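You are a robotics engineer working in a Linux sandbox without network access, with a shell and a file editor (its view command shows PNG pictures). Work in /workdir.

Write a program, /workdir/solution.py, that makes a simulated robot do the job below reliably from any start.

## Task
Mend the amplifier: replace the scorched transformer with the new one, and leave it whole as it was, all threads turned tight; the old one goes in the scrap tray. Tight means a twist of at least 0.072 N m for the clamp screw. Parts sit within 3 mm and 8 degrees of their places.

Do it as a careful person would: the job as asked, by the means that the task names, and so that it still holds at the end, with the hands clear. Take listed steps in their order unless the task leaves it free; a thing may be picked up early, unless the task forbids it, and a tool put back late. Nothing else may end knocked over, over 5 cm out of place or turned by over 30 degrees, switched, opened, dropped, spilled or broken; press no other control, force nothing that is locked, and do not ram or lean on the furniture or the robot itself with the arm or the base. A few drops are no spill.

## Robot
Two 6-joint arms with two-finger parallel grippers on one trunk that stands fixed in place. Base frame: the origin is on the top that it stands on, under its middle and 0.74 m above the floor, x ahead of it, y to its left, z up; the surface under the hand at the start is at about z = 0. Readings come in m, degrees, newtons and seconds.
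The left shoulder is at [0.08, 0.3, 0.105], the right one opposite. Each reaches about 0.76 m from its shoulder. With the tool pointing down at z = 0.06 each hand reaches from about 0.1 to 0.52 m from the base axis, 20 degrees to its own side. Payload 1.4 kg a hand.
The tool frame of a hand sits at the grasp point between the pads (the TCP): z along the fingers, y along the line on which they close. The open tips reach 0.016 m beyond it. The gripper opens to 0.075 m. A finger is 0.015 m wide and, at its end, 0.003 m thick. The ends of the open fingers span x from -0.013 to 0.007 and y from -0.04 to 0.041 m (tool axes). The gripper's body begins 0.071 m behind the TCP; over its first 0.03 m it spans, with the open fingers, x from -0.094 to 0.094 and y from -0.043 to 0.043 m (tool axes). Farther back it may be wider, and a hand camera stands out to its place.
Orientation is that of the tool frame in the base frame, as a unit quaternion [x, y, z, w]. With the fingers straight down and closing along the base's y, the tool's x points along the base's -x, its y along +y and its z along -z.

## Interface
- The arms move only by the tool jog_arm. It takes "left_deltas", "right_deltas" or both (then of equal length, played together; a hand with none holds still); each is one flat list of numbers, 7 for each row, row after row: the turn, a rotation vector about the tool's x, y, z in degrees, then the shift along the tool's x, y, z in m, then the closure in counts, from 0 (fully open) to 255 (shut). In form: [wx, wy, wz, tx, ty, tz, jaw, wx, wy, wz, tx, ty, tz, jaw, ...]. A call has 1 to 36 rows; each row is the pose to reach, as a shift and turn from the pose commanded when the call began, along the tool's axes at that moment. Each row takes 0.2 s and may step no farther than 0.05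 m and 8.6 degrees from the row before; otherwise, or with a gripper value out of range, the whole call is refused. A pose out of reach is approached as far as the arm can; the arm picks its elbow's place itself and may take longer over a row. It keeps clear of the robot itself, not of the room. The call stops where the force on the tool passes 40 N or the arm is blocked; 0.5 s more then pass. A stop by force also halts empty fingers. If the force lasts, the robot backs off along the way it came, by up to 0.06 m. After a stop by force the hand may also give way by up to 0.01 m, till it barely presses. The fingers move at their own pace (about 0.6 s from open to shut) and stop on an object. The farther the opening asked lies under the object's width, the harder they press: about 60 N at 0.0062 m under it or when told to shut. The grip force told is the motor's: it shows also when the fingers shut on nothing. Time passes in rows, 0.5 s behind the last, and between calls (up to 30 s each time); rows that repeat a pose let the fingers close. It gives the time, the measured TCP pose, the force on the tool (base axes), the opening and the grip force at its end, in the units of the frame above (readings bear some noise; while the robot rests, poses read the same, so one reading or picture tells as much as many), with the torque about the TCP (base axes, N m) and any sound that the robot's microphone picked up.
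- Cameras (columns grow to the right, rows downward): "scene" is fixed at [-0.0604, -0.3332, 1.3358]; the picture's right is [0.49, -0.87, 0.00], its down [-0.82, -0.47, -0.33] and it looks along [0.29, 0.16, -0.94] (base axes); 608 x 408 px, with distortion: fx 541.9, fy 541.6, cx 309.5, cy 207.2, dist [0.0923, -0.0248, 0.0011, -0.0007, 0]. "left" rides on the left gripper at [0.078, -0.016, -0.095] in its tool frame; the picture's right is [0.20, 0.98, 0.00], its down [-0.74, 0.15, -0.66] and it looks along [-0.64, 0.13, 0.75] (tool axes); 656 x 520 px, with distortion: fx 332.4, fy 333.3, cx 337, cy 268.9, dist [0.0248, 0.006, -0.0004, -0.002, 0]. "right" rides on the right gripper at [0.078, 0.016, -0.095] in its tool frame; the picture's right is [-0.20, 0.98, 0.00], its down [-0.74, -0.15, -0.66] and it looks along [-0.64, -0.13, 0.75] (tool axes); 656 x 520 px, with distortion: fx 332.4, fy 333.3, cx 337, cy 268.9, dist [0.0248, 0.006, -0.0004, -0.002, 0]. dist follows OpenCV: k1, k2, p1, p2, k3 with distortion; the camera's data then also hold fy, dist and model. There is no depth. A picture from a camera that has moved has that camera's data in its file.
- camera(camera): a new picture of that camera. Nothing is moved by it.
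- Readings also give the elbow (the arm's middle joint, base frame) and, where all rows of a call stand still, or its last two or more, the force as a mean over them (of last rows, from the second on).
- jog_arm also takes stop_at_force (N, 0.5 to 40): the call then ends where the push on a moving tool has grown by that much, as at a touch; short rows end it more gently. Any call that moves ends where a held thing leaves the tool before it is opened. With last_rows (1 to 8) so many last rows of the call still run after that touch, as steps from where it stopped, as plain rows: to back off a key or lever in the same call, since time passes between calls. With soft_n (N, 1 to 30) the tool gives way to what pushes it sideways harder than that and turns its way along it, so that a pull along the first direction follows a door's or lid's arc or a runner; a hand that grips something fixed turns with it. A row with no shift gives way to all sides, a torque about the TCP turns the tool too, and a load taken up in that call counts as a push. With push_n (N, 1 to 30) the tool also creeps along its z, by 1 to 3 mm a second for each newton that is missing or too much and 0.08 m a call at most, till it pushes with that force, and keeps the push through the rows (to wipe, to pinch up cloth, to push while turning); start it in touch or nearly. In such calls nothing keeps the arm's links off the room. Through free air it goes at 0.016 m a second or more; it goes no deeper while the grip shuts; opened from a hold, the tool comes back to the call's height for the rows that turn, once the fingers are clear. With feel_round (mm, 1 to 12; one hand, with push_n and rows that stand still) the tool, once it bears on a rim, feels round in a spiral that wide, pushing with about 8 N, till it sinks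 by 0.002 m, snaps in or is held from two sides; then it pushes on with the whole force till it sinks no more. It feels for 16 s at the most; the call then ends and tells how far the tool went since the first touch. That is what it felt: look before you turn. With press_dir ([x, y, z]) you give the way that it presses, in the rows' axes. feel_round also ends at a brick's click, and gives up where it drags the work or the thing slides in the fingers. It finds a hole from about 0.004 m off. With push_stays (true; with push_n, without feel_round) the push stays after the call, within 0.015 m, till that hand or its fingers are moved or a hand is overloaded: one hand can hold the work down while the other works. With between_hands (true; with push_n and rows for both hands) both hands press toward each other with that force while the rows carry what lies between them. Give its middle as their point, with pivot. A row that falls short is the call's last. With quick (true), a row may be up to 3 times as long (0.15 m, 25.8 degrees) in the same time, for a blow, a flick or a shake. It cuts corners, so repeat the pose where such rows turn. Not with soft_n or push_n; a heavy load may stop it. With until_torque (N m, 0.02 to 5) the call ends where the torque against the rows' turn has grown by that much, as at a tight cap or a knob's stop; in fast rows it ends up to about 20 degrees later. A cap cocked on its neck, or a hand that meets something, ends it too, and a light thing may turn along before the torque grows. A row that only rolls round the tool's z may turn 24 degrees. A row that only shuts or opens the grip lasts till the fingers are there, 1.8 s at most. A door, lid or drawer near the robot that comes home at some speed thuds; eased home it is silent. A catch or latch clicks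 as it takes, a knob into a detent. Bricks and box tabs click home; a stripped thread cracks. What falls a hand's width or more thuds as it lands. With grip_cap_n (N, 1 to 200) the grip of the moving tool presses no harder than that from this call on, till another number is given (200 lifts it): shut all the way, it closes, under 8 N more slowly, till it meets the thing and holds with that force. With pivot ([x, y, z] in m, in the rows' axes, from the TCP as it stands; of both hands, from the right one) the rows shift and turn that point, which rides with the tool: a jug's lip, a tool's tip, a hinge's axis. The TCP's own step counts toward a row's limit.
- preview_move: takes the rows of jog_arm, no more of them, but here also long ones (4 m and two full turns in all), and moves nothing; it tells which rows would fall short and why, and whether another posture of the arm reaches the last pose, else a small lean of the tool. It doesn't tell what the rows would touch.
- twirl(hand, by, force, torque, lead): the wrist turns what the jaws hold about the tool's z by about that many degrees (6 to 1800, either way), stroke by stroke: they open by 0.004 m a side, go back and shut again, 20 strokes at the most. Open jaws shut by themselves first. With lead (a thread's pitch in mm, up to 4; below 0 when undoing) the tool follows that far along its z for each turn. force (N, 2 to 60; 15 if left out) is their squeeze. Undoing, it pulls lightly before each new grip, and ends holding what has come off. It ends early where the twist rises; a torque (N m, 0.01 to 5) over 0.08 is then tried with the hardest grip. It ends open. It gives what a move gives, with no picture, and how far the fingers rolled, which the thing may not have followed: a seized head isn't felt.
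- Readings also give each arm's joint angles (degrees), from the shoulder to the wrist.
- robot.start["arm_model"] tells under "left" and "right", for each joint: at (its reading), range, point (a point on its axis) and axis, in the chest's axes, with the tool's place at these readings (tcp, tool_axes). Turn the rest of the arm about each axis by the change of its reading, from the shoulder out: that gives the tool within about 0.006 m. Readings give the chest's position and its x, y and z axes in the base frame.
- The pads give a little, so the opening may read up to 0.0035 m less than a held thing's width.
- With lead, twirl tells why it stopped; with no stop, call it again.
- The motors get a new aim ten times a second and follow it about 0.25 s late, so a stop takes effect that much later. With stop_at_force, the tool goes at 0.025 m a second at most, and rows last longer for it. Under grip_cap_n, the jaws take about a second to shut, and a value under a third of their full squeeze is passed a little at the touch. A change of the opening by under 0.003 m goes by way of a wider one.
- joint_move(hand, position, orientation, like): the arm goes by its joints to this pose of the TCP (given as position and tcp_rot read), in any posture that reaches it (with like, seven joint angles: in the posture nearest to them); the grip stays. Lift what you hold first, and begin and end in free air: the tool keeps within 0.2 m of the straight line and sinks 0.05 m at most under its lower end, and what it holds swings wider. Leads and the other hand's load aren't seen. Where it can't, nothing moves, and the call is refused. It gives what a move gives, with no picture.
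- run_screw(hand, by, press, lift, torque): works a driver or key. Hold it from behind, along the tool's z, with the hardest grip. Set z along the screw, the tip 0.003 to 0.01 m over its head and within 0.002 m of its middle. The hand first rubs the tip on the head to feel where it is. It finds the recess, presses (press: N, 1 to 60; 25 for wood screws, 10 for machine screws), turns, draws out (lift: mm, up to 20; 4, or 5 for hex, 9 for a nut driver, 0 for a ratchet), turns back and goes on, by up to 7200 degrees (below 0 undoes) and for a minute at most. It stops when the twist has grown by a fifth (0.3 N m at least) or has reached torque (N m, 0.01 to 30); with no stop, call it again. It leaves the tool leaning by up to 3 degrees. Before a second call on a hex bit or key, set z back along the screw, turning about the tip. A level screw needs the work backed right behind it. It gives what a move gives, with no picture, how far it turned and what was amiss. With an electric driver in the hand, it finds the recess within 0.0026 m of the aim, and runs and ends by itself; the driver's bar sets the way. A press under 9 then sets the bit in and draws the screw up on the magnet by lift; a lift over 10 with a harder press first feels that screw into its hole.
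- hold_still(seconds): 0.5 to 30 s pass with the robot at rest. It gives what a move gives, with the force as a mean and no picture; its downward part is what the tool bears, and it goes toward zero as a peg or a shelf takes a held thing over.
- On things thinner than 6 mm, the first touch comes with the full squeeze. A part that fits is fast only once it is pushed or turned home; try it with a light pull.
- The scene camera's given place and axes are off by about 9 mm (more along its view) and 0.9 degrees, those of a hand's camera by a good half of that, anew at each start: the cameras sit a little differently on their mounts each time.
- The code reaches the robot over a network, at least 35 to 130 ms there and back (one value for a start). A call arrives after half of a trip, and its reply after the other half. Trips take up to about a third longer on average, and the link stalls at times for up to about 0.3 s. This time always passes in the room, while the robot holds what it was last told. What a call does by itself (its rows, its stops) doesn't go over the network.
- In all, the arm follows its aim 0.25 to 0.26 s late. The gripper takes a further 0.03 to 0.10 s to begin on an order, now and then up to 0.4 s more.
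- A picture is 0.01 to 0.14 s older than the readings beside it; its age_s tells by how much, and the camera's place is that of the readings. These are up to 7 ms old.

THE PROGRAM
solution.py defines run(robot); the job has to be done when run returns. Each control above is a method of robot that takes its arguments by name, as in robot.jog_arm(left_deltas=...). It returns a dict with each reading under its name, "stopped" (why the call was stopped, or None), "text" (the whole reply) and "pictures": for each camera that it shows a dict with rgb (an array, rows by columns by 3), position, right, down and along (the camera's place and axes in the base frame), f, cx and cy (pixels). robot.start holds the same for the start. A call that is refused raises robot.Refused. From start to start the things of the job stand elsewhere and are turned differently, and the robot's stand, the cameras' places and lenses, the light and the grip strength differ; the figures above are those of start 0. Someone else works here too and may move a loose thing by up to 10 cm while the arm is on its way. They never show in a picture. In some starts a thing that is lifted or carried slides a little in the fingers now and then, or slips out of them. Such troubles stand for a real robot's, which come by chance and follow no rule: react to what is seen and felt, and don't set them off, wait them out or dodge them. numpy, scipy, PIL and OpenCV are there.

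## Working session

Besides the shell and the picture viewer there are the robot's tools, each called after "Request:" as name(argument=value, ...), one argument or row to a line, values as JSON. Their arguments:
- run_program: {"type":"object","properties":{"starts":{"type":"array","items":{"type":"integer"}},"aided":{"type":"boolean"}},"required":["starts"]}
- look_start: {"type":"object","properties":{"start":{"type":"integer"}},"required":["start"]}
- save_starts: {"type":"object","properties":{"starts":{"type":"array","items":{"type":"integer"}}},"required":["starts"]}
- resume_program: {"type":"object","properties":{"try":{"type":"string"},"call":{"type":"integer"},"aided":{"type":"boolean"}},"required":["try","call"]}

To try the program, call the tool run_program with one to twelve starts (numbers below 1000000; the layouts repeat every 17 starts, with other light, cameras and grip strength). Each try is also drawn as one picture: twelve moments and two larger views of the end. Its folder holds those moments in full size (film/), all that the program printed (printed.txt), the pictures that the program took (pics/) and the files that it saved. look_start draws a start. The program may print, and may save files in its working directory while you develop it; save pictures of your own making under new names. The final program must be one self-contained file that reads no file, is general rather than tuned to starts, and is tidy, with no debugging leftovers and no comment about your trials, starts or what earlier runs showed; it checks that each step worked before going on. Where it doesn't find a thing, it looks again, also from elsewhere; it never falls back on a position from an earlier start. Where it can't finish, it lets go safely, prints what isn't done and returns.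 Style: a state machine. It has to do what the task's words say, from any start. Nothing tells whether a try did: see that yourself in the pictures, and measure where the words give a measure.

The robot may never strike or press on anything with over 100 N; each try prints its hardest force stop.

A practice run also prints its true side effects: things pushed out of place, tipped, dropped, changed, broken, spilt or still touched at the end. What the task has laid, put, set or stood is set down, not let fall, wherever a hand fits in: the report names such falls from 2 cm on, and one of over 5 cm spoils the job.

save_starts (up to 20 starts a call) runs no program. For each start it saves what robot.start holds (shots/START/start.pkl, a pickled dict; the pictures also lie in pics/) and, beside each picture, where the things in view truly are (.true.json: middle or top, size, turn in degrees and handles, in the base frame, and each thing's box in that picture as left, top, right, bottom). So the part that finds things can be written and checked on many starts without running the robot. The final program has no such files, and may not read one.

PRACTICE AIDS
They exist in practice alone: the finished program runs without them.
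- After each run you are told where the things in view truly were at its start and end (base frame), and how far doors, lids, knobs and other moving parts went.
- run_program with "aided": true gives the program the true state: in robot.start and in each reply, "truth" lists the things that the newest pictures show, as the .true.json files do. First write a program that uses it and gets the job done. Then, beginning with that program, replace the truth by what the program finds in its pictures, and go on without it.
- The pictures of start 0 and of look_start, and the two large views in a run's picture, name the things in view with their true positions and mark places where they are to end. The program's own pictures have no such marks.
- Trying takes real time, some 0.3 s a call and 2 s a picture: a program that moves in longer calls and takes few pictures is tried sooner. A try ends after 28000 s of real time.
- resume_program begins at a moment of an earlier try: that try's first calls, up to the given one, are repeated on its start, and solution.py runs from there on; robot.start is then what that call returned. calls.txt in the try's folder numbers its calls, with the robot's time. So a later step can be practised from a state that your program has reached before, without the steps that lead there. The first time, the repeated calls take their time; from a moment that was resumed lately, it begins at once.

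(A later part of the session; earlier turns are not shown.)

```bash
cd /workdir; for s in 113 105 45 42 108 47; do echo "$s: $(grep STROKE runs/042_start$s/log.txt | sed -E "s/STROKE (-?[0-9]+) .*'disc', [0-9.]+, (-?[0-9]+).*/\2/" | tr '\n' ' ')"; grep "STROKE -" runs/042_start$s/log.txt | awk '{printf "%s", substr($3,1,1)} END{print " " $4, $5,$6,$7,$8,$9,$10}'; done
```

```text
113: -86 -86 -86 -86 -86 -86 -86 -86 -86 -86 -86 -86 -86 -86 -86 -86 -86 -86 -86 -86 -86 -86 -86 -86 
FFFFFFFFFFTTT 1888 [('disc', 0.053, -86.0), ('screw', 0.052, 42.0)]
105: -92 -92 -92 -92 -92 -92 -92 -92 -92 -92 -92 -92 -92 -92 -92 -92 -92 -92 -92 -92 -92 -92 -92 -92 
FFFFFFFFFFTTT 1898 [('disc', 0.053, -92.0), ('screw', 0.052, 8.0)]
45: -86 -86 -86 -86 -86 -86 -86 -86 -86 -86 -86 -86 -86 -86 -86 -86 -86 -86 -86 -86 -86 -86 -86 -86 
FFFFFFFFFFTTT 1889 [('disc', 0.053, -86.0), ('screw', 0.052, 43.0)]
42: -74 -74 -74 -74 -74 -74 -74 -74 -74 -74 -74 -74 -74 -74 -74 -74 -74 -74 -74 -74 -74 -74 -74 -74 
FFFFFFFFFFTTT 1893 [('disc', 0.053, -74.0), ('screw', 0.052, 36.0)]
108: -81 -81 -81 -81 -81 -81 -81 -81 -81 -81 -81 -80 -80 -80 -80 -80 -80 -80 -80 -80 -80 -80 -80 -80 
FFFFFFFFFFTTT 1893 [('disc', 0.053, -80.0), ('screw', 0.052, 14.0)]
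47: -91 -91 -91 -91 -91 -91 -91 -91 -91 -91 -91 -91 -91 -91 -91 -91 -91 -91 -91 -91 -91 -91 -91 -91 
FFFFFFFFFFTTT 1899 [('disc', 0.053, -91.0), ('screw', 0.052, 15.0)]
```

```bash
cd /workdir && cat core.py shapes.py things.py arm.py job.py > solution.py && python -c "import solution; print('ok')" && mkdir -p bak/v043 && cp solution.py core.py shapes.py things.py arm.py job.py bak/v043/ && wc solution.py && sed -n 1,330p solution.py
```

```text
ok
 1341  7673 63555 solution.py
"""Replace the amplifier's scorched transformer, with the right arm and its hand camera.

The fingers undo the clamp screw, lay the clamp disc aside with the screw still in it, swap the
transformers, put the disc back and turn the screw tight. Everything is found by laying its outline
on the edges in a picture; the amplifier also serves as the gauge for the arm's own errors.
"""

from contextlib import suppress
from copy import copy
from enum import Enum
from functools import partial

import cv2
import numpy as np
from scipy.spatial.transform import Rotation

MM = 1e-3
DEG = np.pi / 180
UP = np.array([0.0, 0.0, 1.0])


# --------------------------------------------------------------------------- geometry

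def rot(vector):
    return cv2.Rodrigues(np.asarray(vector, float))[0]


def rotvec(matrix):
    return Rotation.from_matrix(matrix).as_rotvec()


def unit(vector):
    return vector / (np.linalg.norm(vector, axis=-1, keepdims=True) + 1e-12)


def wrap(angle):
    return (angle + np.pi) % (2 * np.pi) - np.pi


class Pose:
    """A rigid placement: position p and rotation matrix R."""

    def __init__(self, p=(0, 0, 0), R=np.eye(3)):
        self.p, self.R = np.array(p, float), np.array(R, float)

    def __matmul__(self, other):
        return Pose(self.p + self.R @ other.p, self.R @ other.R)

    def __call__(self, points):
        return np.asarray(points, float) @ self.R.T + self.p

    @property
    def inv(self):
        return Pose(-self.R.T @ self.p, self.R.T)

    @property
    def yaw(self):
        return np.arctan2(self.R[1, 0] - self.R[0, 1], self.R[0, 0] + self.R[1, 1])

    @property
    def tilt(self):
        return np.arccos(np.clip(self.R[2, 2], -1, 1))

    def nudged(self, step):
        """Shifted by step[:3] and turned about its own origin by step[3:], in the outer axes."""
        return Pose(self.p + step[:3], rot(step[3:]) @ self.R)

    def raised(self, height):
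        return Pose(self.p + height * UP, self.R)

    def minus(self, other):
        """The step that nudges `other` onto this pose."""
        return np.r_[self.p - other.p, rotvec(self.R @ other.R.T)]


def level(position, yaw=0.0):
    return Pose(position, rot(yaw * UP))


def hand_down(position, heading, lean=0.0):
    """Fingers down and the camera looking toward `heading`; `lean` swings the fingers that way."""
    return Pose(position, rot(heading * UP) @ rot([0, -lean, 0]) @ np.diag([-1.0, 1.0, -1.0]))


def heading_of(hand):
    return np.arctan2(-hand.R[0, 1], hand.R[1, 1])


def helix(radius, top, bottom):
    """Points that wind three times round the vertical on their way down, and begin and end on it."""
    step = np.arange(1, 29)
    radii = radius * np.clip(np.minimum(step, 26 - step) / 2, 0, 1)
    return np.c_[radii * np.cos(step * np.pi / 4), radii * np.sin(step * np.pi / 4), np.linspace(top, bottom, 28)]


class Kinematics:
    """The six turning joints of an arm, from the robot's own description of them."""

    def __init__(self, start, hand):
        model = start["arm_model"][hand]
        chest = Pose(start["chest position"], np.array(start["chest axes"]).T)
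        self.joints = [i for i, (low, high) in enumerate(model["range"]) if high > low]
        self.zero = np.radians(model["at"])[self.joints]
        self.limits = np.radians(model["range"])[self.joints]
        self.points = chest(model["point"])[self.joints]
        self.axes = unit(np.array(model["axis"])[self.joints] @ chest.R.T)
        self.tool = chest @ Pose(model["tcp"], Rotation.from_matrix(np.array(model["tool_axes"]).T).as_matrix())

    def forward(self, q, jacobian=False):
        link, axes, points = Pose(), [], []
        for axis, point, angle in zip(self.axes, self.points, q - self.zero):
            axes.append(link.R @ axis)
            points.append(link(point))
            turn = rot(axis * angle)
            link = link @ Pose(point - turn @ point, turn)
        tool = link @ self.tool
        if jacobian:
            return tool, np.hstack([np.cross(axes, tool.p - np.array(points)), axes]).T
        return tool

    def bearing(self, point):
        return np.arctan2(*(np.asarray(point)[:2] - self.points[0, :2])[::-1])

    def nearest(self, goal, q):
        """Joint angles near `q` that bring the tool as close to a pose as it gets, and what is left over."""
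        for _ in range(30):
            tool, J = self.forward(q, True)
            error = goal.minus(tool)
            if np.abs(error).max() < 1e-5:
                break
            step = np.linalg.solve(J.T @ J + (1e-5 + 0.1 * error @ error) * np.eye(6), J.T @ error)
            q = q + step * min(1, 0.5 / np.abs(step).max())
        return q, np.abs(error).max()

    def inverse(self, goal):
        """Joint angles for a pose, in the elbow-up posture; None if there are none."""
        q, bearing = self.zero.copy(), self.bearing(goal.p)
        q[0] += bearing * self.axes[0, 2]
        q[5] += wrap(heading_of(goal) - bearing) * self.axes[5, 2]
        q, left_over = self.nearest(goal, q)
        return q if left_over < 1e-4 else None

    def room(self, q):
        """How far the nearest joint is from its stop; below zero where the pose is out of reach."""
        return -np.pi if q is None else min((q - self.limits[:, 0]).min(), (self.limits[:, 1] - q).min())


# --------------------------------------------------------------------------- edge fitting

class Picture:
    """A camera picture with its lens."""

    def __init__(self, data):
        self.rgb = np.asarray(data["rgb"])
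        self.smooth = cv2.GaussianBlur(self.rgb.astype(np.float32), (0, 0), 0.8)
        self.size = np.array(self.rgb.shape[1::-1])
        self.focus = np.array([data["f"], data.get("fy", data["f"])], float)
        self.centre = np.array([data["cx"], data["cy"]], float)
        self.dist = np.array(data.get("dist", np.zeros(5)), float)
        axes = np.array([data["right"], data["down"], data["along"]]).T
        self.camera = Pose(data["position"], Rotation.from_matrix(axes).as_matrix())
        self.hidden = np.zeros(self.rgb.shape[:2], np.uint8)

    def project(self, points):
        """Pixels of points given in the camera's frame."""
        depth = np.maximum(points[..., 2], 0.005)
        x, y = np.clip(points[..., 0] / depth, -2, 2), np.clip(points[..., 1] / depth, -2, 2)
        k1, k2, p1, p2, k3 = self.dist
        r2 = np.minimum(x * x + y * y, 2)
        gain = 1 + r2 * (k1 + r2 * (k2 + r2 * k3))
        bent = [x * gain + 2 * p1 * x * y + p2 * (r2 + 2 * x * x), y * gain + p1 * (r2 + 2 * y * y) + 2 * p2 * x * y]
        return np.stack(bent, -1) * self.focus + self.centre

    def sample(self, pixels, image=None):
        image, pixels = self.smooth if image is None else image, pixels.astype(np.float32)
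        return cv2.remap(image, pixels[..., 0], pixels[..., 1], cv2.INTER_LINEAR, borderMode=cv2.BORDER_REPLICATE)

    def shows(self, pixels):
        """Which pixels lie inside the picture and are not hidden."""
        column, row = np.moveaxis(np.clip(np.rint(pixels), 0, self.size - 1).astype(int), -1, 0)
        return ((pixels > 3) & (pixels < self.size - 4)).all(-1) & (self.hidden[row, column] == 0)

    def hide(self, points, margin=7):
        """Leave out of all fits what the convex hull of these points (camera's frame) covers."""
        hull = cv2.convexHull(np.rint(self.project(points)).astype(np.int32))
        cv2.fillConvexPoly(self.hidden, hull, 1)
        cv2.polylines(self.hidden, [hull], True, 1, margin)

    def without(self, hulls):
        """A copy in which these hulls (base frame) are hidden too."""
        other = copy(self)
        other.hidden = self.hidden.copy()
        for points in map(self.camera.inv, hulls):
            if points[:, 2].min() > 0.02:
                other.hide(points)
        return other


def edge_cue(change, other_change=(0, 0, 0), by_colour=False):
    """What marks an edge: either of two changes of log colour, from its inside to its outside.

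    With `by_colour` the edge is located along the first change alone, so that shadows don't shift it.
    """
    return np.r_[change, other_change, by_colour]


class Outline:
    """Points along the edges that a thing shows to an eye, in the thing's own frame.

    Each row holds a point, the edge's direction, the outward direction and the edge's cue.
    """

    def __init__(self, eye):
        self.eye = eye
        self.rows = np.zeros((0, 16))

    def add(self, points, tangents, outward, cue, rounding=0.0):
        points, tangents, outward = np.broadcast_arrays(points, tangents, outward)
        cue = np.tile(cue, (len(points), 1))
        across = unit(np.cross(tangents, points - self.eye))
        across *= np.sign((across * outward).sum(1))[:, None]
        self.rows = np.vstack([self.rows, np.hstack([points + rounding * across, tangents, across, cue])])

    def line(self, a, b, outward, cue, count, rounding=0.0):
        a, b = np.array(a, float), np.array(b, float)
        share = (np.arange(count)[:, None] + 0.5) / count
        self.add(a + share * (b - a), unit(b - a), outward, cue, rounding)

    def circle(self, centre, radius, cue, count, rounding=0.0, keep=None):
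        angle = np.arange(count) * 2 * np.pi / count
        spokes = np.c_[np.cos(angle), np.sin(angle), np.zeros(count)]
        if keep is not None:
            spokes = spokes[keep(spokes)]
        self.add(centre + radius * spokes, np.cross(UP, spokes), spokes, cue, rounding)

    def scaled(self, factor):
        self.rows[:, :3] *= factor
        return self


def find_edges(picture, rows, pose, reach):
    """Search across each outline point for its edge. Gives pixels, normals, which were found and which show."""
    points = pose(rows[:, :3])
    pixels = picture.project(points)
    along = unit(picture.project(points + 1e-4 * rows[:, 3:6] @ pose.R.T) - pixels)
    normals = along[:, ::-1] * [-1, 1]
    normals *= np.sign(((picture.project(points + 1e-4 * rows[:, 6:9] @ pose.R.T) - pixels) * normals).sum(1))[:, None]
    steps = np.arange(-reach - 3, reach + 4.0)
    path = pixels[:, None] + steps[:, None] * normals[:, None]
    profile = sum(picture.sample(path + k * along[:, None]) for k in (-1.5, 0, 1.5)) / 3
    change, cues = profile[:, 2:] - profile[:, :-2], rows[:, 9:15].reshape(-1, 2, 3)
    slope = np.where(rows[:, 15:] > 0, 2 * (change * unit(cues[:, :1])).sum(2), np.linalg.norm(change, axis=2))
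    logs = np.log(profile + 10)
    matches = (logs[:, 6:] - logs[:, :-6]) @ cues.swapaxes(1, 2)
    match, sense = matches.max(2), np.where(rows[:, 15:] > 0, np.sign(matches[..., 0]), 1)
    before, here, after = sense * slope[:, 1:-3], sense * slope[:, 2:-2], sense * slope[:, 3:-1]
    usable = (here >= before) & (here >= after) & (here > 6) & (match > 0.5) & picture.shows(path[:, 3:-3])
    score = usable * np.sqrt(np.abs(here)) * np.minimum(match, 2) * np.exp(-0.5 * (steps[3:-3] / reach) ** 2)
    best = np.arange(len(rows)), score.argmax(1)
    bend = np.minimum(before[best] - 2 * here[best] + after[best], -1e-6)
    offset = steps[3:-3][best[1]] + np.clip(0.5 * (before[best] - after[best]) / bend, -1, 1)
    seen = (points[:, 2] > 0.02) & picture.shows(pixels)
    return pixels + offset[:, None] * normals, normals, seen & (score[best] > 0), seen


class Fit:
    """The pose of a thing that best lays its outline on the edges in a picture.

    `doubt` holds how far (three shifts, three turns) the guess may be off, and `reaches` how many pixels
    away the edges are looked for, round by round.
    """

    def __init__(self, picture, shape, guess, doubt, reaches):
        pose, prior = guess, np.diag(1 / np.square(doubt))
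        for reach in reaches:
            rows = shape(pose.inv(picture.camera.p)).rows
            hits, normals, found, seen = find_edges(picture, rows, picture.camera.inv @ pose, reach)
            for sweep in range(5):
                misses, J = self._misses(picture, pose, rows[found, :3], hits[found], normals[found])
                weights = 1 / (1 + (misses / (0.5 * reach * 0.85 ** sweep)) ** 2) ** 2
                self.information = J.T @ (J * weights[:, None])
                pull = J.T @ (weights * misses) + prior @ pose.minus(guess)
                pose = pose.nudged(-np.linalg.solve(self.information + prior, pull))
        self.pose, self.shown = pose, seen.sum()
        self.hits = int((np.abs(misses) < 1.2).sum())
        self.share = self.hits / max(self.shown, 1)

    @staticmethod
    def _misses(picture, pose, points, hits, normals):
        """How many pixels each point lies off its edge, and how that changes with the pose."""
        arms = points @ pose.R.T
        shifted = picture.camera.inv(arms + pose.p + 1e-6 * np.vstack([np.zeros(3), np.eye(3)])[:, None])
        misses = ((picture.project(shifted) - hits) * normals).sum(2)
        gradient = (misses[1:] - misses[0]).T * 1e6
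        return misses[0], np.hstack([gradient, np.cross(arms, gradient)])


def spread(shift, turn):
    return np.r_[np.full(3, shift), np.full(3, turn)]


# --------------------------------------------------------------------------- what things look like

TO_BRIGHTER = edge_cue((2.2, 2.2, 2.2))
TO_BLUE = edge_cue((-3.3, 0, 3.3))
FROM_BRASS = edge_cue((-10, 10, 0), (1.5, -1.5, 0), by_colour=True)
FROM_YELLOW = edge_cue((0, -4, 4), by_colour=True)
BOARD_TO_BRASS = edge_cue((5, -5, 0))
FROM_PALE = edge_cue((0, 0, -3.3), (0, 4, -4))
FROM_RED = edge_cue((-5, 5, 0), by_colour=True)
FROM_PLUG = edge_cue((3, 3, 0), (-3, 7.6, -4))
FROM_SCORCHED = edge_cue((3, 3, 0), (4, -4, 0))

# A finger's silhouette in the hand camera: from the far edge round the tip to the back.
# Tool axes, with y counted outward from the gripping face.
FINGER_CORNERS = MM * np.array([
    [[-43.68, 2.08, -27.22], [-5.83, -0.26, 14.29], [5.5, 0.17, 15.56],
     [6.6, 2.67, 15.64], [6.37, 7.63, -11.23], [6.43, 18.51, -37.44]],
    [[-44.06, 1.39, -26.9], [-9.03, -0.7, 11.86], [4.72, -0.34, 16.66],
     [6.15, 2.22, 16.18], [6.27, 7.12, -11.57], [6.15, 18.12, -37.65]]])
FINGER_ROOT = MM * np.array([[-72, 0, -52], [-72, 32, -52], [8, 26, -52], [8, 0, -52]])
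PALM = MM * np.array([[x, y, z] for x in (-90, 8) for y in (-70, 70) for z in (-62, -100)])
HAND_BODY = MM * np.array([[x, y, -71] for x in (-94, 94) for y in (-43, 43)] + [[-72, -69, -52], [-72, 69, -52]])
CAMERA_BODY = MM * np.array([[x, y, -72] for x in range(55, 106, 10) for y in range(-10, 41, 10)])
TIP = 17.1 * MM

# The amplifier's frame: origin on the bench under the post, x toward the socket, y toward the wall.
POST_SEEN_AT = (0.1, 0.6)
DECK = 22 * MM
DISC_TOP = 60 * MM
```

```bash
cd /workdir && sed -n 330,760p solution.py
```

```text
DISC_TOP = 60 * MM
DISC_ON_DECK = 36 * MM
AMPLIFIER_BOXES = MM * np.array([[[-95, -77, 0], [165, 93, 22]], [[-95, 85, 0], [165, 96, 62]],
                                 [[90, -25, 0], [150, 66, 60]], [[-11, -11, 0], [52, 11, 43]]])

# A transformer's frame: origin in the middle of its underside, x toward its plug.
PLUG = np.array([[26, -9.7, 13.3], [46.6, 9.7, 21.0]])

# The tray's frame: origin on the bench under its middle.
TRAY = np.array([[-75.0, -100.0, 0.0], [75.0, 100.0, 30.0]])
TRAY_FLOOR = 4 * MM


def finger_corners(opening, corners=FINGER_CORNERS):
    return [finger * [1, side, 1] + [0, side * opening / 2, 0] for finger, side in zip(corners, (-1, 1))]


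def finger_outline(eye, opening):
    outline = Outline(eye)
    for corners in finger_corners(opening):
        for a, b, count in zip(corners, corners[1:], (24, 6, 2, 14, 20)):
            across = np.cross(b - a, a - eye)
            outward = across * np.sign(across @ (a - corners.mean(0)))
            outline.line(a + 0.1 * (b - a), b - 0.1 * (b - a), outward, TO_BRIGHTER, count)
    return outline


def amplifier_outline(eye):
    """The edges of the deck, the wall, the circuit board, the socket and the capacitors' tops."""
    outline = Outline(eye / MM)
    x, y = outline.eye[:2]
    if x > -90:
        outline.line([-93.1, -72, 20.7], [-93.1, 86, 20.7], [-1, 0, 1], FROM_BRASS, 40, 1.76)
    if x < 160:
        outline.line([163.1, -72, 20.7], [163.1, 86, 20.7], [1, 0, 1], FROM_BRASS, 40, 1.76)
    if y > -72:
        outline.line([-90, -75.2, 20.7], [160, -75.2, 20.7], [0, -1, 1], FROM_BRASS, 60, 1.76)
    if y < -82:
        outline.line([-90, -75.2, 2], [160, -75.2, 2], [0, -1, -1], FROM_BRASS, 40, 1.4)
    if y < 80:
        outline.line([-90, 91.4, 61.6], [160, 91.4, 61.6], [0, 1, 1], FROM_YELLOW, 60, 1.31)
        outline.line([-93.5, 91.4, 28], [-93.5, 91.4, 58], [-1, 0, 0], FROM_YELLOW, 8, 1.48)
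        outline.line([163.5, 91.4, 28], [163.5, 91.4, 58], [1, 0, 0], FROM_YELLOW, 8, 1.48)
    for a, b, outward, count in (([70, -60], [70, 76], [-1, 0], 40), ([155, -60], [155, 76], [1, 0], 40),
                                 ([72, -62], [153, -62], [0, -1], 26), ([72, 78], [153, 78], [0, 1], 26)):
        height = 22.8 if (outline.eye[:2] - a) @ outward > 0 else 26.1
        outline.line([*a, height], [*b, height], [*outward, 0], BOARD_TO_BRASS, count)
    for a, b, outward in (([29.9, -9], [29.9, 9], [-1, 0]), ([52.2, -9], [52.2, 9], [1, 0]),
                          ([32, -11.1], [50, -11.1], [0, -1]), ([32, 11.1], [50, 11.1], [0, 1])):
        outline.line([*a, 34.1], [*b, 34.1], [*outward, 0], FROM_PALE, 12)
    for centre, radius, count in (([103, 53, 58.8], 9.4, 20), ([135, 53, 58.8], 9.4, 20),
                                  ([137, 8, 40.6], 4.6, 12), ([137, -12, 40.6], 4.6, 12)):
        outline.circle(centre, radius, TO_BLUE, count)
    outline.rows[:, :2] -= POST_SEEN_AT
    return outline.scaled(MM)


def box_edges(low, high):
    """Each edge of a box: its ends and the normals of the two faces that meet there."""
    for along in range(3):
        for signs in ((-1, -1), (-1, 1), (1, -1), (1, 1)):
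            normals = np.delete(np.eye(3), along, 0) * np.array(signs)[:, None]
            middle = (low + high) / 2 + normals.sum(0) * (high - low) / 2
            half = np.eye(3)[along] * (high - low) / 2
            yield middle - half, middle + half, normals


def tray_outline(eye):
    outline = Outline(eye / MM)
    for a, b, normals in box_edges(*TRAY):
        if a[2] == b[2] and np.prod(normals @ (outline.eye - a)) < 0:
            outline.line(a + 0.06 * (b - a), b - 0.06 * (b - a), normals.sum(0), FROM_RED, 36)
    return outline.scaled(MM)


def transformer_outline(eye, scorched):
    outline = Outline(eye / MM)
    eye, cue, radius = outline.eye, FROM_SCORCHED if scorched else FROM_RED, 29.2
    toward_eye = unit(eye * [1, 1, 0])
    for height, rounding, side in ((23.2, 6.8, 1), (5, 5, -1)):
        outline.circle([0, 0, height], radius - rounding, cue, 72, rounding,
                       lambda spokes: side * (radius - spokes @ eye) * (eye[2] - height) > 0)
    for side in (-1, 1):
        spoke = rot(UP * side * np.arccos(min(1, radius / np.hypot(*eye[:2])))) @ toward_eye
        outline.line(radius * spoke + 5 * UP, radius * spoke + 23 * UP, spoke, cue, 6)
    if not scorched:
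        outline.circle([0, 0, 29], 12.8, TO_BRIGHTER, 30, keep=lambda spokes: spokes @ toward_eye > -0.1)
    ring_rows = len(outline.rows)
    for a, b, normals in box_edges(*PLUG):
        grazing = 0.3 * (normals[:, 2] == 0) * (a[2] == b[2])
        if np.prod(normals @ unit(eye - (a + b) / 2) - grazing) < 0:
            outline.line(a, b, normals.sum(0), FROM_PLUG, int(np.linalg.norm(b - a) / 1.7), 1.2)
    points = outline.rows[:, None, :3]
    sight = points + unit(eye - points) * np.arange(0, 70, 1.5)[:, None]
    in_plug = ((sight > PLUG[0] - 3) & (sight < PLUG[1] + 3)).all(2)
    in_ring = np.hypot(np.maximum(np.hypot(sight[..., 0], sight[..., 1]) - 22, 0),
                       np.maximum(np.abs(sight[..., 2] - 14) - 9, 0)) < 8.5
    outline.rows = outline.rows[~np.vstack([in_plug[:ring_rows], in_ring[ring_rows:]]).any(1)]
    return outline.scaled(MM)


def disc_outline(eye):
    """The clamp disc, whose frame has its origin in the middle of its top."""
    outline = Outline(eye / MM)
    outline.circle([0, 0, 0], 23.75, FROM_PALE, 64)
    return outline.scaled(MM)


def cylinder(radius, low, high):
    angles = np.arange(16) * np.pi / 8
    return MM * np.array([[radius * np.cos(a), radius * np.sin(a), z] for a in angles for z in (low, high)])


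# --------------------------------------------------------------------------- finding things

# Colours, as lower and upper bounds on log(red / green), log(blue / green) and log(green).
BRASS = (-0.08, -1.5, 3.8), (0.28, -0.4, 9)
BOARD_GREEN = (-1.5, -1.5, 0), (-0.3, -0.33, 9)
BLUE = (-2.0, 0.15, 0), (-0.15, 2.0, 9)
ORANGE = (0.42, -2.5, 0), (1.3, -0.55, 9)
RED = (0.3, -0.55, 0), (2.5, 0.25, 9)
BLACK = (-0.1, -0.45, 0), (0.7, 0.3, 4.45)
GREY = (-0.09, -0.22, 0), (0.24, 0.15, 9)
STEEL = (-0.1, -0.3, 4.5), (0.25, 0.15, 9)

CELL = 4 * MM
BENCH = np.stack(np.meshgrid(np.arange(0.04, 0.62, CELL), np.arange(-0.78, 0.4, CELL), [0.0]), -1)[:, :, 0]


def likeness(picture, colour, points):
    """How much of a colour, from 0 to 1, the picture shows at each point of a grid in space."""
    points = picture.camera.inv(points)
    pixels = picture.project(points)
    red, green, blue = np.moveaxis(np.log(picture.sample(pixels) + 5), -1, 0)
    values = np.dstack([red - green, blue - green, green])
    amount = np.clip(0.5 + np.minimum(values - colour[0], colour[1] - values).min(2) / 0.15, 0, 1)
    return amount * picture.shows(pixels) * (points[..., 2] > 0.02)


def most_hits(fits):
    return max(fits, key=lambda fit: fit.hits, default=None)


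class Patch:
    """A level patch of one colour on a thing: a rectangle with rounded corners, in millimetres."""

    def __init__(self, colour, centre, half_sides=(0, 0), rounding=0):
        self.colour, self.centre, self.half_sides, self.rounding = colour, np.array(centre), half_sides, rounding

    def kernel(self, yaw):
        """Weights that reward the colour on the patch and punish it in a band around."""
        reach = int((np.hypot(*(np.abs(self.centre[:2]) + self.half_sides)) + self.rounding + 16) * MM / CELL)
        steps = np.arange(-reach, reach + 1) * CELL / MM
        points = np.dstack(np.meshgrid(steps, steps)) @ rot(yaw * UP)[:2, :2] - self.centre[:2]
        distance = np.linalg.norm(np.maximum(np.abs(points) - self.half_sides, 0), axis=2) - self.rounding
        inside, band = distance <= 0, (distance > 3) & (distance < 16)
        return inside / inside.sum() - band / band.sum()


class Thing:
    """Something on the bench. `place` is where it was last seen; it is `lost` until it is seen again."""

    SPREAD = None           # how far a rough guess may be off
    NEARNESS = 1            # the share of that which is left when the thing is tracked
    FEWEST_HITS = None      # how many points of the outline have to lie on edges
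    LEAST_SHARE = None      # and what share they are of those that show
    SURE_SHARE = 0.85       # from this share on, no second try is made
    REFIT_GAIN = 1.25       # by how much a second try has to outdo the first
    SYMMETRY = 360 * DEG    # the least turn after which it looks the same
    search_range = 1.0      # how far from its last place it is looked for

    def __init__(self, name, outline, patches, rest_height=0.0):
        self.name, self.outline, self.patches, self.rest_height = name, outline, patches, rest_height
        self.place, self.lost = None, False

    def believe(self, pose, eye):
        """Take this pose for its place, in whichever of its like turns is nearest to the former belief."""
        turns = round(wrap(self.place.yaw - pose.yaw) / self.SYMMETRY) if self.place else 0
        self.place = pose @ level((0, 0, 0), turns * self.SYMMETRY)

    def fit(self, picture, guess, reaches=(8, 5, 3, 3), nearness=1):
        return Fit(picture, self.outline, guess, self.SPREAD * nearness, reaches)

    def widen(self, picture, guess):
        """Fit it from a rough guess."""
        return self.fit(picture, guess, (30, 20, 12, 8, 5, 3, 3))

    def refit(self, picture, guess):
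        """Fit it from a rough guess that may be turned any way round."""
        return self.widen(picture, guess)

    def fits_around(self, picture, guess):
        return [self.refit(picture, guess)]

    def is_good(self, fit, fewest_hits):
        return fit.hits >= fewest_hits and fit.share >= self.LEAST_SHARE and fit.pose.p[2] > -0.02

    def track(self, picture, guess, second_try=None):
        """Fit it near where it should be. Unless that fit is a sure one, the second try may outdo it."""
        fit = self.fit(picture, guess, nearness=self.NEARNESS)
        if second_try and fit.share < self.SURE_SHARE:
            other = second_try(picture, guess)
            if other.hits > self.REFIT_GAIN * fit.hits:
                fit = other
        return fit if self.is_good(fit, 0.7 * self.FEWEST_HITS) else None

    def search(self, picture):
        """Fit it anywhere on the bench that is seen steeply enough, trying the places where its colours show."""
        views = [likeness(picture, patch.colour, BENCH + (self.rest_height + patch.centre[2] * MM) * UP)
                 for patch in self.patches]
        yaws = np.arange(0, 360, 8) * DEG
        scores = np.array([np.mean([cv2.filter2D(view, -1, patch.kernel(yaw), borderType=cv2.BORDER_CONSTANT)
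                                    for view, patch in zip(views, self.patches)], 0) for yaw in yaws])
        scores *= unit(picture.camera.p - BENCH)[..., 2] > np.sin(22 * DEG)
        if self.place:
            scores *= np.linalg.norm((BENCH - self.place.p)[..., :2], axis=2) < self.search_range
        fits = []
        for _ in range(3):
            best, row, column = np.unravel_index(scores.argmax(), scores.shape)
            if scores[best, row, column] < 0.1:
                break
            fits += self.fits_around(picture, level(BENCH[row, column] + self.rest_height * UP, yaws[best]))
            scores[:, np.linalg.norm(BENCH - BENCH[row, column], axis=2) < 0.04] = 0
        return most_hits([fit for fit in fits if self.is_good(fit, self.FEWEST_HITS)])


class Part(Thing):
    """A thing that the hand takes. It has look-alikes, so it is first looked for near its last place."""

    search_range = 0.15
    width = opening = squeeze = grasp_height = grasp_slack = top = headings = best_heading = hull = None

    @property
    def depth(self):
        """How far the fingertips reach down past its top."""
        return self.top - self.grasp_height + TIP

    def gap(self, points):
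        """How far the nearest of these points is from its round body; a little closer will do on top."""
        x, y, z = self.place.inv(points).T
        return np.maximum(np.hypot(x, y) - self.width / 2, z - self.top + 3 * MM).min()

    def sits_at(self, seat):
        miss = seat.inv @ self.place
        turn = miss.yaw - self.SYMMETRY * round(miss.yaw / self.SYMMETRY)
        return np.linalg.norm(miss.p) < 3 * MM and max(miss.tilt, abs(turn)) < 5 * DEG

    def grasps(self, best_lean):
        """Poses of the hand in the part's frame, each with how awkward it is."""
        return [(hand_down(self.grasp_height * UP, heading * DEG, lean * DEG),
                 0.1 * abs(wrap((heading - self.best_heading) * DEG)) + 0.01 * abs(lean - best_lean))
                for heading in self.headings for lean in (0, 7, 14, 21)]


class Transformer(Part):
    SPREAD = np.r_[np.full(3, 0.01), 6 * DEG, 6 * DEG, 15 * DEG]
    FEWEST_HITS, LEAST_SHARE, SURE_SHARE, REFIT_GAIN = 50, 0.62, 1, 1.02
    width, opening, top, squeeze = 57.6 * MM, 74 * MM, 30 * MM, 40
    grasp_height, grasp_slack = 24 * MM, 2 * MM
    headings, best_heading = [*range(135, 226, 15), *range(-30, 31, 10)], 165
    hull = np.vstack([cylinder(29, 0, 30), MM * np.array([[47, y, z] for y in (-10, 10) for z in (5, 22)])])

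    def __init__(self, name, scorched):
        patches = [Patch(BLACK if scorched else ORANGE, (0, 0, 20), rounding=29), Patch(GREY, (39, 0, 18), (7, 9))]
        super().__init__(name, partial(transformer_outline, scorched=scorched), patches, 9 * MM)

    def refit(self, picture, guess):
        """The ring is fitted first, from several tilts; then the plug is tried wherever something is grey."""
        middle, lid = Pose(self.top / 2 * UP), MM * np.mgrid[34:47:3, -8:9:2, 21:22].reshape(3, -1).T
        rough = self.widen(picture, guess).pose @ middle
        rings = [self.fit(picture, level(rough.p, rough.yaw) @ Pose(R=rot([x * DEG, y * DEG, 0])) @ middle.inv)
                 for x, y in ((0, 0), (16, 0), (-16, 0), (0, 16), (0, -16))]
        turns = [most_hits(rings).pose @ level((0, 0, 0), turn * DEG) for turn in range(0, 360, 5)]
        grey = likeness(picture, GREY, np.array([turn(lid) for turn in turns])).mean(1)
        tries = [self.fit(picture, turns[index], (5, 3)) for index in np.flatnonzero(grey >= 0.5 * grey.max())]
        return self.fit(picture, most_hits(rings + tries).pose, (4, 3, 3))


class Disc(Part):
    SPREAD = spread(0.01, 2 * DEG)
    FEWEST_HITS, LEAST_SHARE, SYMMETRY = 32, 0.5, 1 * DEG
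    width, opening, top, squeeze = 47 * MM, 63 * MM, 8 * MM, 50
    grasp_height, grasp_slack = TIP - 5.7 * MM, (2 * MM, 2 * MM, 1 * MM)
    headings, best_heading = range(0, 360, 15), 135
    hull = cylinder(24, -14, 4)

    def __init__(self):
        super().__init__("clamp disc", disc_outline, [Patch(STEEL, (0, 0, 0), rounding=23)], 30 * MM)

    def believe(self, pose, eye):
        """Its rim tends to look too small, so near a height at which it rests it is taken to be at that height."""
        for height, below, above in ((DISC_ON_DECK, 6 * MM, 6 * MM), (DISC_TOP, 3 * MM, 1 * MM)):
            if -below < pose.p[2] - height < above and pose.tilt < 4 * DEG:
                pose = level(eye + (pose.p - eye) * (height - eye[2]) / (pose.p[2] - eye[2]), pose.yaw)
        super().believe(pose, eye)


class Amplifier(Thing):
    SPREAD, NEARNESS = spread(0.02, 3 * DEG), 0.15
    FEWEST_HITS, LEAST_SHARE = 64, 0.6

    def __init__(self):
        super().__init__("amplifier", amplifier_outline, [
            Patch(BRASS, (35, 8, 22), (130, 85)), Patch(BOARD_GREEN, (112, 8, 25), (42, 70)),
            Patch(BLUE, (119, 53, 55), (16, 0), 10)])

    def gap(self, points):
        """How far the nearest of these points is from it."""
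        points = self.place.inv(points)
        return min(np.maximum(low - points, points - high).max(1).min() for low, high in AMPLIFIER_BOXES)


class Tray(Thing):
    SPREAD = np.r_[0.03, 0.03, 0.003, 1.5 * DEG, 1.5 * DEG, 10 * DEG]
    FEWEST_HITS, LEAST_SHARE, SYMMETRY = 50, 0.75, 180 * DEG

    def __init__(self):
        super().__init__("scrap tray", tray_outline, [Patch(RED, (0, 0, 18), TRAY[1, :2])])

    def fits_around(self, picture, guess):
        """With part of it out of view, its long and short sides are easily mixed up."""
        tray = self.refit(picture, guess)
        offset = (TRAY[1, 1] - TRAY[1, 0]) * MM
        others = [tray.pose @ level((x, y, 0), 90 * DEG) for x in (-offset, offset) for y in (-offset, offset)]
        return [tray] + [self.refit(picture, level(other.p * [1, 1, 0], other.yaw)) for other in others]


# --------------------------------------------------------------------------- the arm

FULL_OPENING = 0.075
SHUT = 255
PLAY = np.array([0.12, 0.02, 0.02, 0.04, 0.04, 0.04]) * DEG
SAG = np.array([0.0, -0.8, 0.8, -3.9, -3.0, 0.0]) * DEG
JOINT_PACE = np.array([4, 3, 3, 3, 4, 7]) * DEG
FINGERS_FROM_TCP = Pose(MM * np.array([0.4, 0.55, -2.5]))


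class Trouble(Exception):
    """A step cannot go on as planned."""


def jaw_for(opening):
    return float(np.clip(SHUT * (1 - opening / FULL_OPENING), 0, SHUT))


class Arm:
    """The working arm, with a running estimate of where its fingers truly are.

    The joints' readings are off by unknown amounts. A Kalman filter learns these from pictures of the
    amplifier. Its state: six joint offsets, six numbers of slack that fade as the arm moves on, and
    the amplifier's x, y and yaw.
    """

    SLACK = spread(0.7 * MM, 0.15 * DEG)

    def __init__(self, robot, hand):
        self.robot, self.hand = robot, hand
        self.kinematics = Kinematics(robot.start, hand)
        self.state = np.zeros(15)
        self.doubt = np.diag(np.r_[np.array([0.4, 0.7, 0.7, 1.5, 2.5, 3.0]) * DEG, self.SLACK, 1, 1, 1] ** 2)
        self.jaw, self.held_width, self.q, self.play = 0.0, 0.0, None, np.zeros(6)
        self.note(robot.start)
        self.mount = self.read.inv @ Picture(robot.start["pictures"][hand]).camera

    def note(self, reply):
        """Take in the readings of a reply."""
        self.read = Pose(reply[self.hand + "_position"], Rotation.from_quat(reply[self.hand + "_tcp_rot"]).as_matrix())
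        self.opening, self.twist = reply[self.hand + "_width"], reply[self.hand + "_torque"][2]
        angles = np.radians(reply[self.hand + "_joint angles"])[self.kinematics.joints]
        q = self.kinematics.nearest(self.read, angles)[0]
        if self.q is not None:
            self.play = np.clip(self.play - (q - self.q), -PLAY, PLAY)
            kept = np.ones(15)
            kept[6:12] = 0.95 * np.exp(-np.abs(q - self.q).max() / (25 * DEG))
            self.state *= kept
            self.doubt = self.doubt * np.outer(kept, kept)
            self.doubt[6:12, 6:12] += np.diag((1 - kept[6:12] ** 2) * self.SLACK ** 2)
        self.q = q

    def _sag(self, q):
        return SAG * self.kinematics.forward(q, True)[1][2]

    def _true(self, state):
        q = self.q + state[:6] + self.play
        return (self.kinematics.forward(q + self._sag(q)) @ FINGERS_FROM_TCP).nudged(state[6:12])

    @property
    def pose(self):
        """Where the fingers are believed to be."""
        return self._true(self.state)

    @property
    def gauge(self):
        """Where the amplifier is believed to be."""
        return level([*self.state[12:14], 0], self.state[14])

    def joints_for(self, goal):
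        """The joint readings at which the fingers would truly be at this pose; None if there are none."""
        q = self.kinematics.inverse(goal.nudged(-self.state[6:12]) @ FINGERS_FROM_TCP.inv)
        if q is None:
            return None
        q -= self.state[:6] + self._sag(q)
        return q - np.clip(self.play - (q - self.q), -PLAY, PLAY)

    def solve(self, goal):
        q = self.joints_for(goal)
        if q is None:
            raise Trouble("a pose is out of the arm's reach")
        return q

    def room(self, goal):
        return self.kinematics.room(self.joints_for(goal))

    def within_reach(self, goal, pivot=(0, 0, 0)):
        """This pose, with the fingers swung outward about a point of the hand as far as the arm's reach asks."""
        outward = rot(self.kinematics.bearing(goal.p) * UP) @ [0, -1, 0]
        for tilt in np.arange(37) * DEG:
            tilted = Pose(goal(pivot), rot(outward * tilt) @ goal.R) @ Pose(pivot).inv
            if self.room(tilted) > 3 * DEG:
                return tilted
        raise Trouble("a pose is out of the arm's reach")

    def play_rows(self, aims, **options):
        """Run through these poses, given as the readings to reach. Tells whether that was cut short."""
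        for first in range(0, len(aims), 36):
            rows = []
            for aim in aims[first:first + 36]:
                step = self.read.inv @ aim
                rows += [*np.degrees(rotvec(step.R)), *step.p, self.jaw]
            reply = self.robot.jog_arm(**{self.hand + "_deltas": [float(v) for v in rows]}, **options)
            self.note(reply)
```

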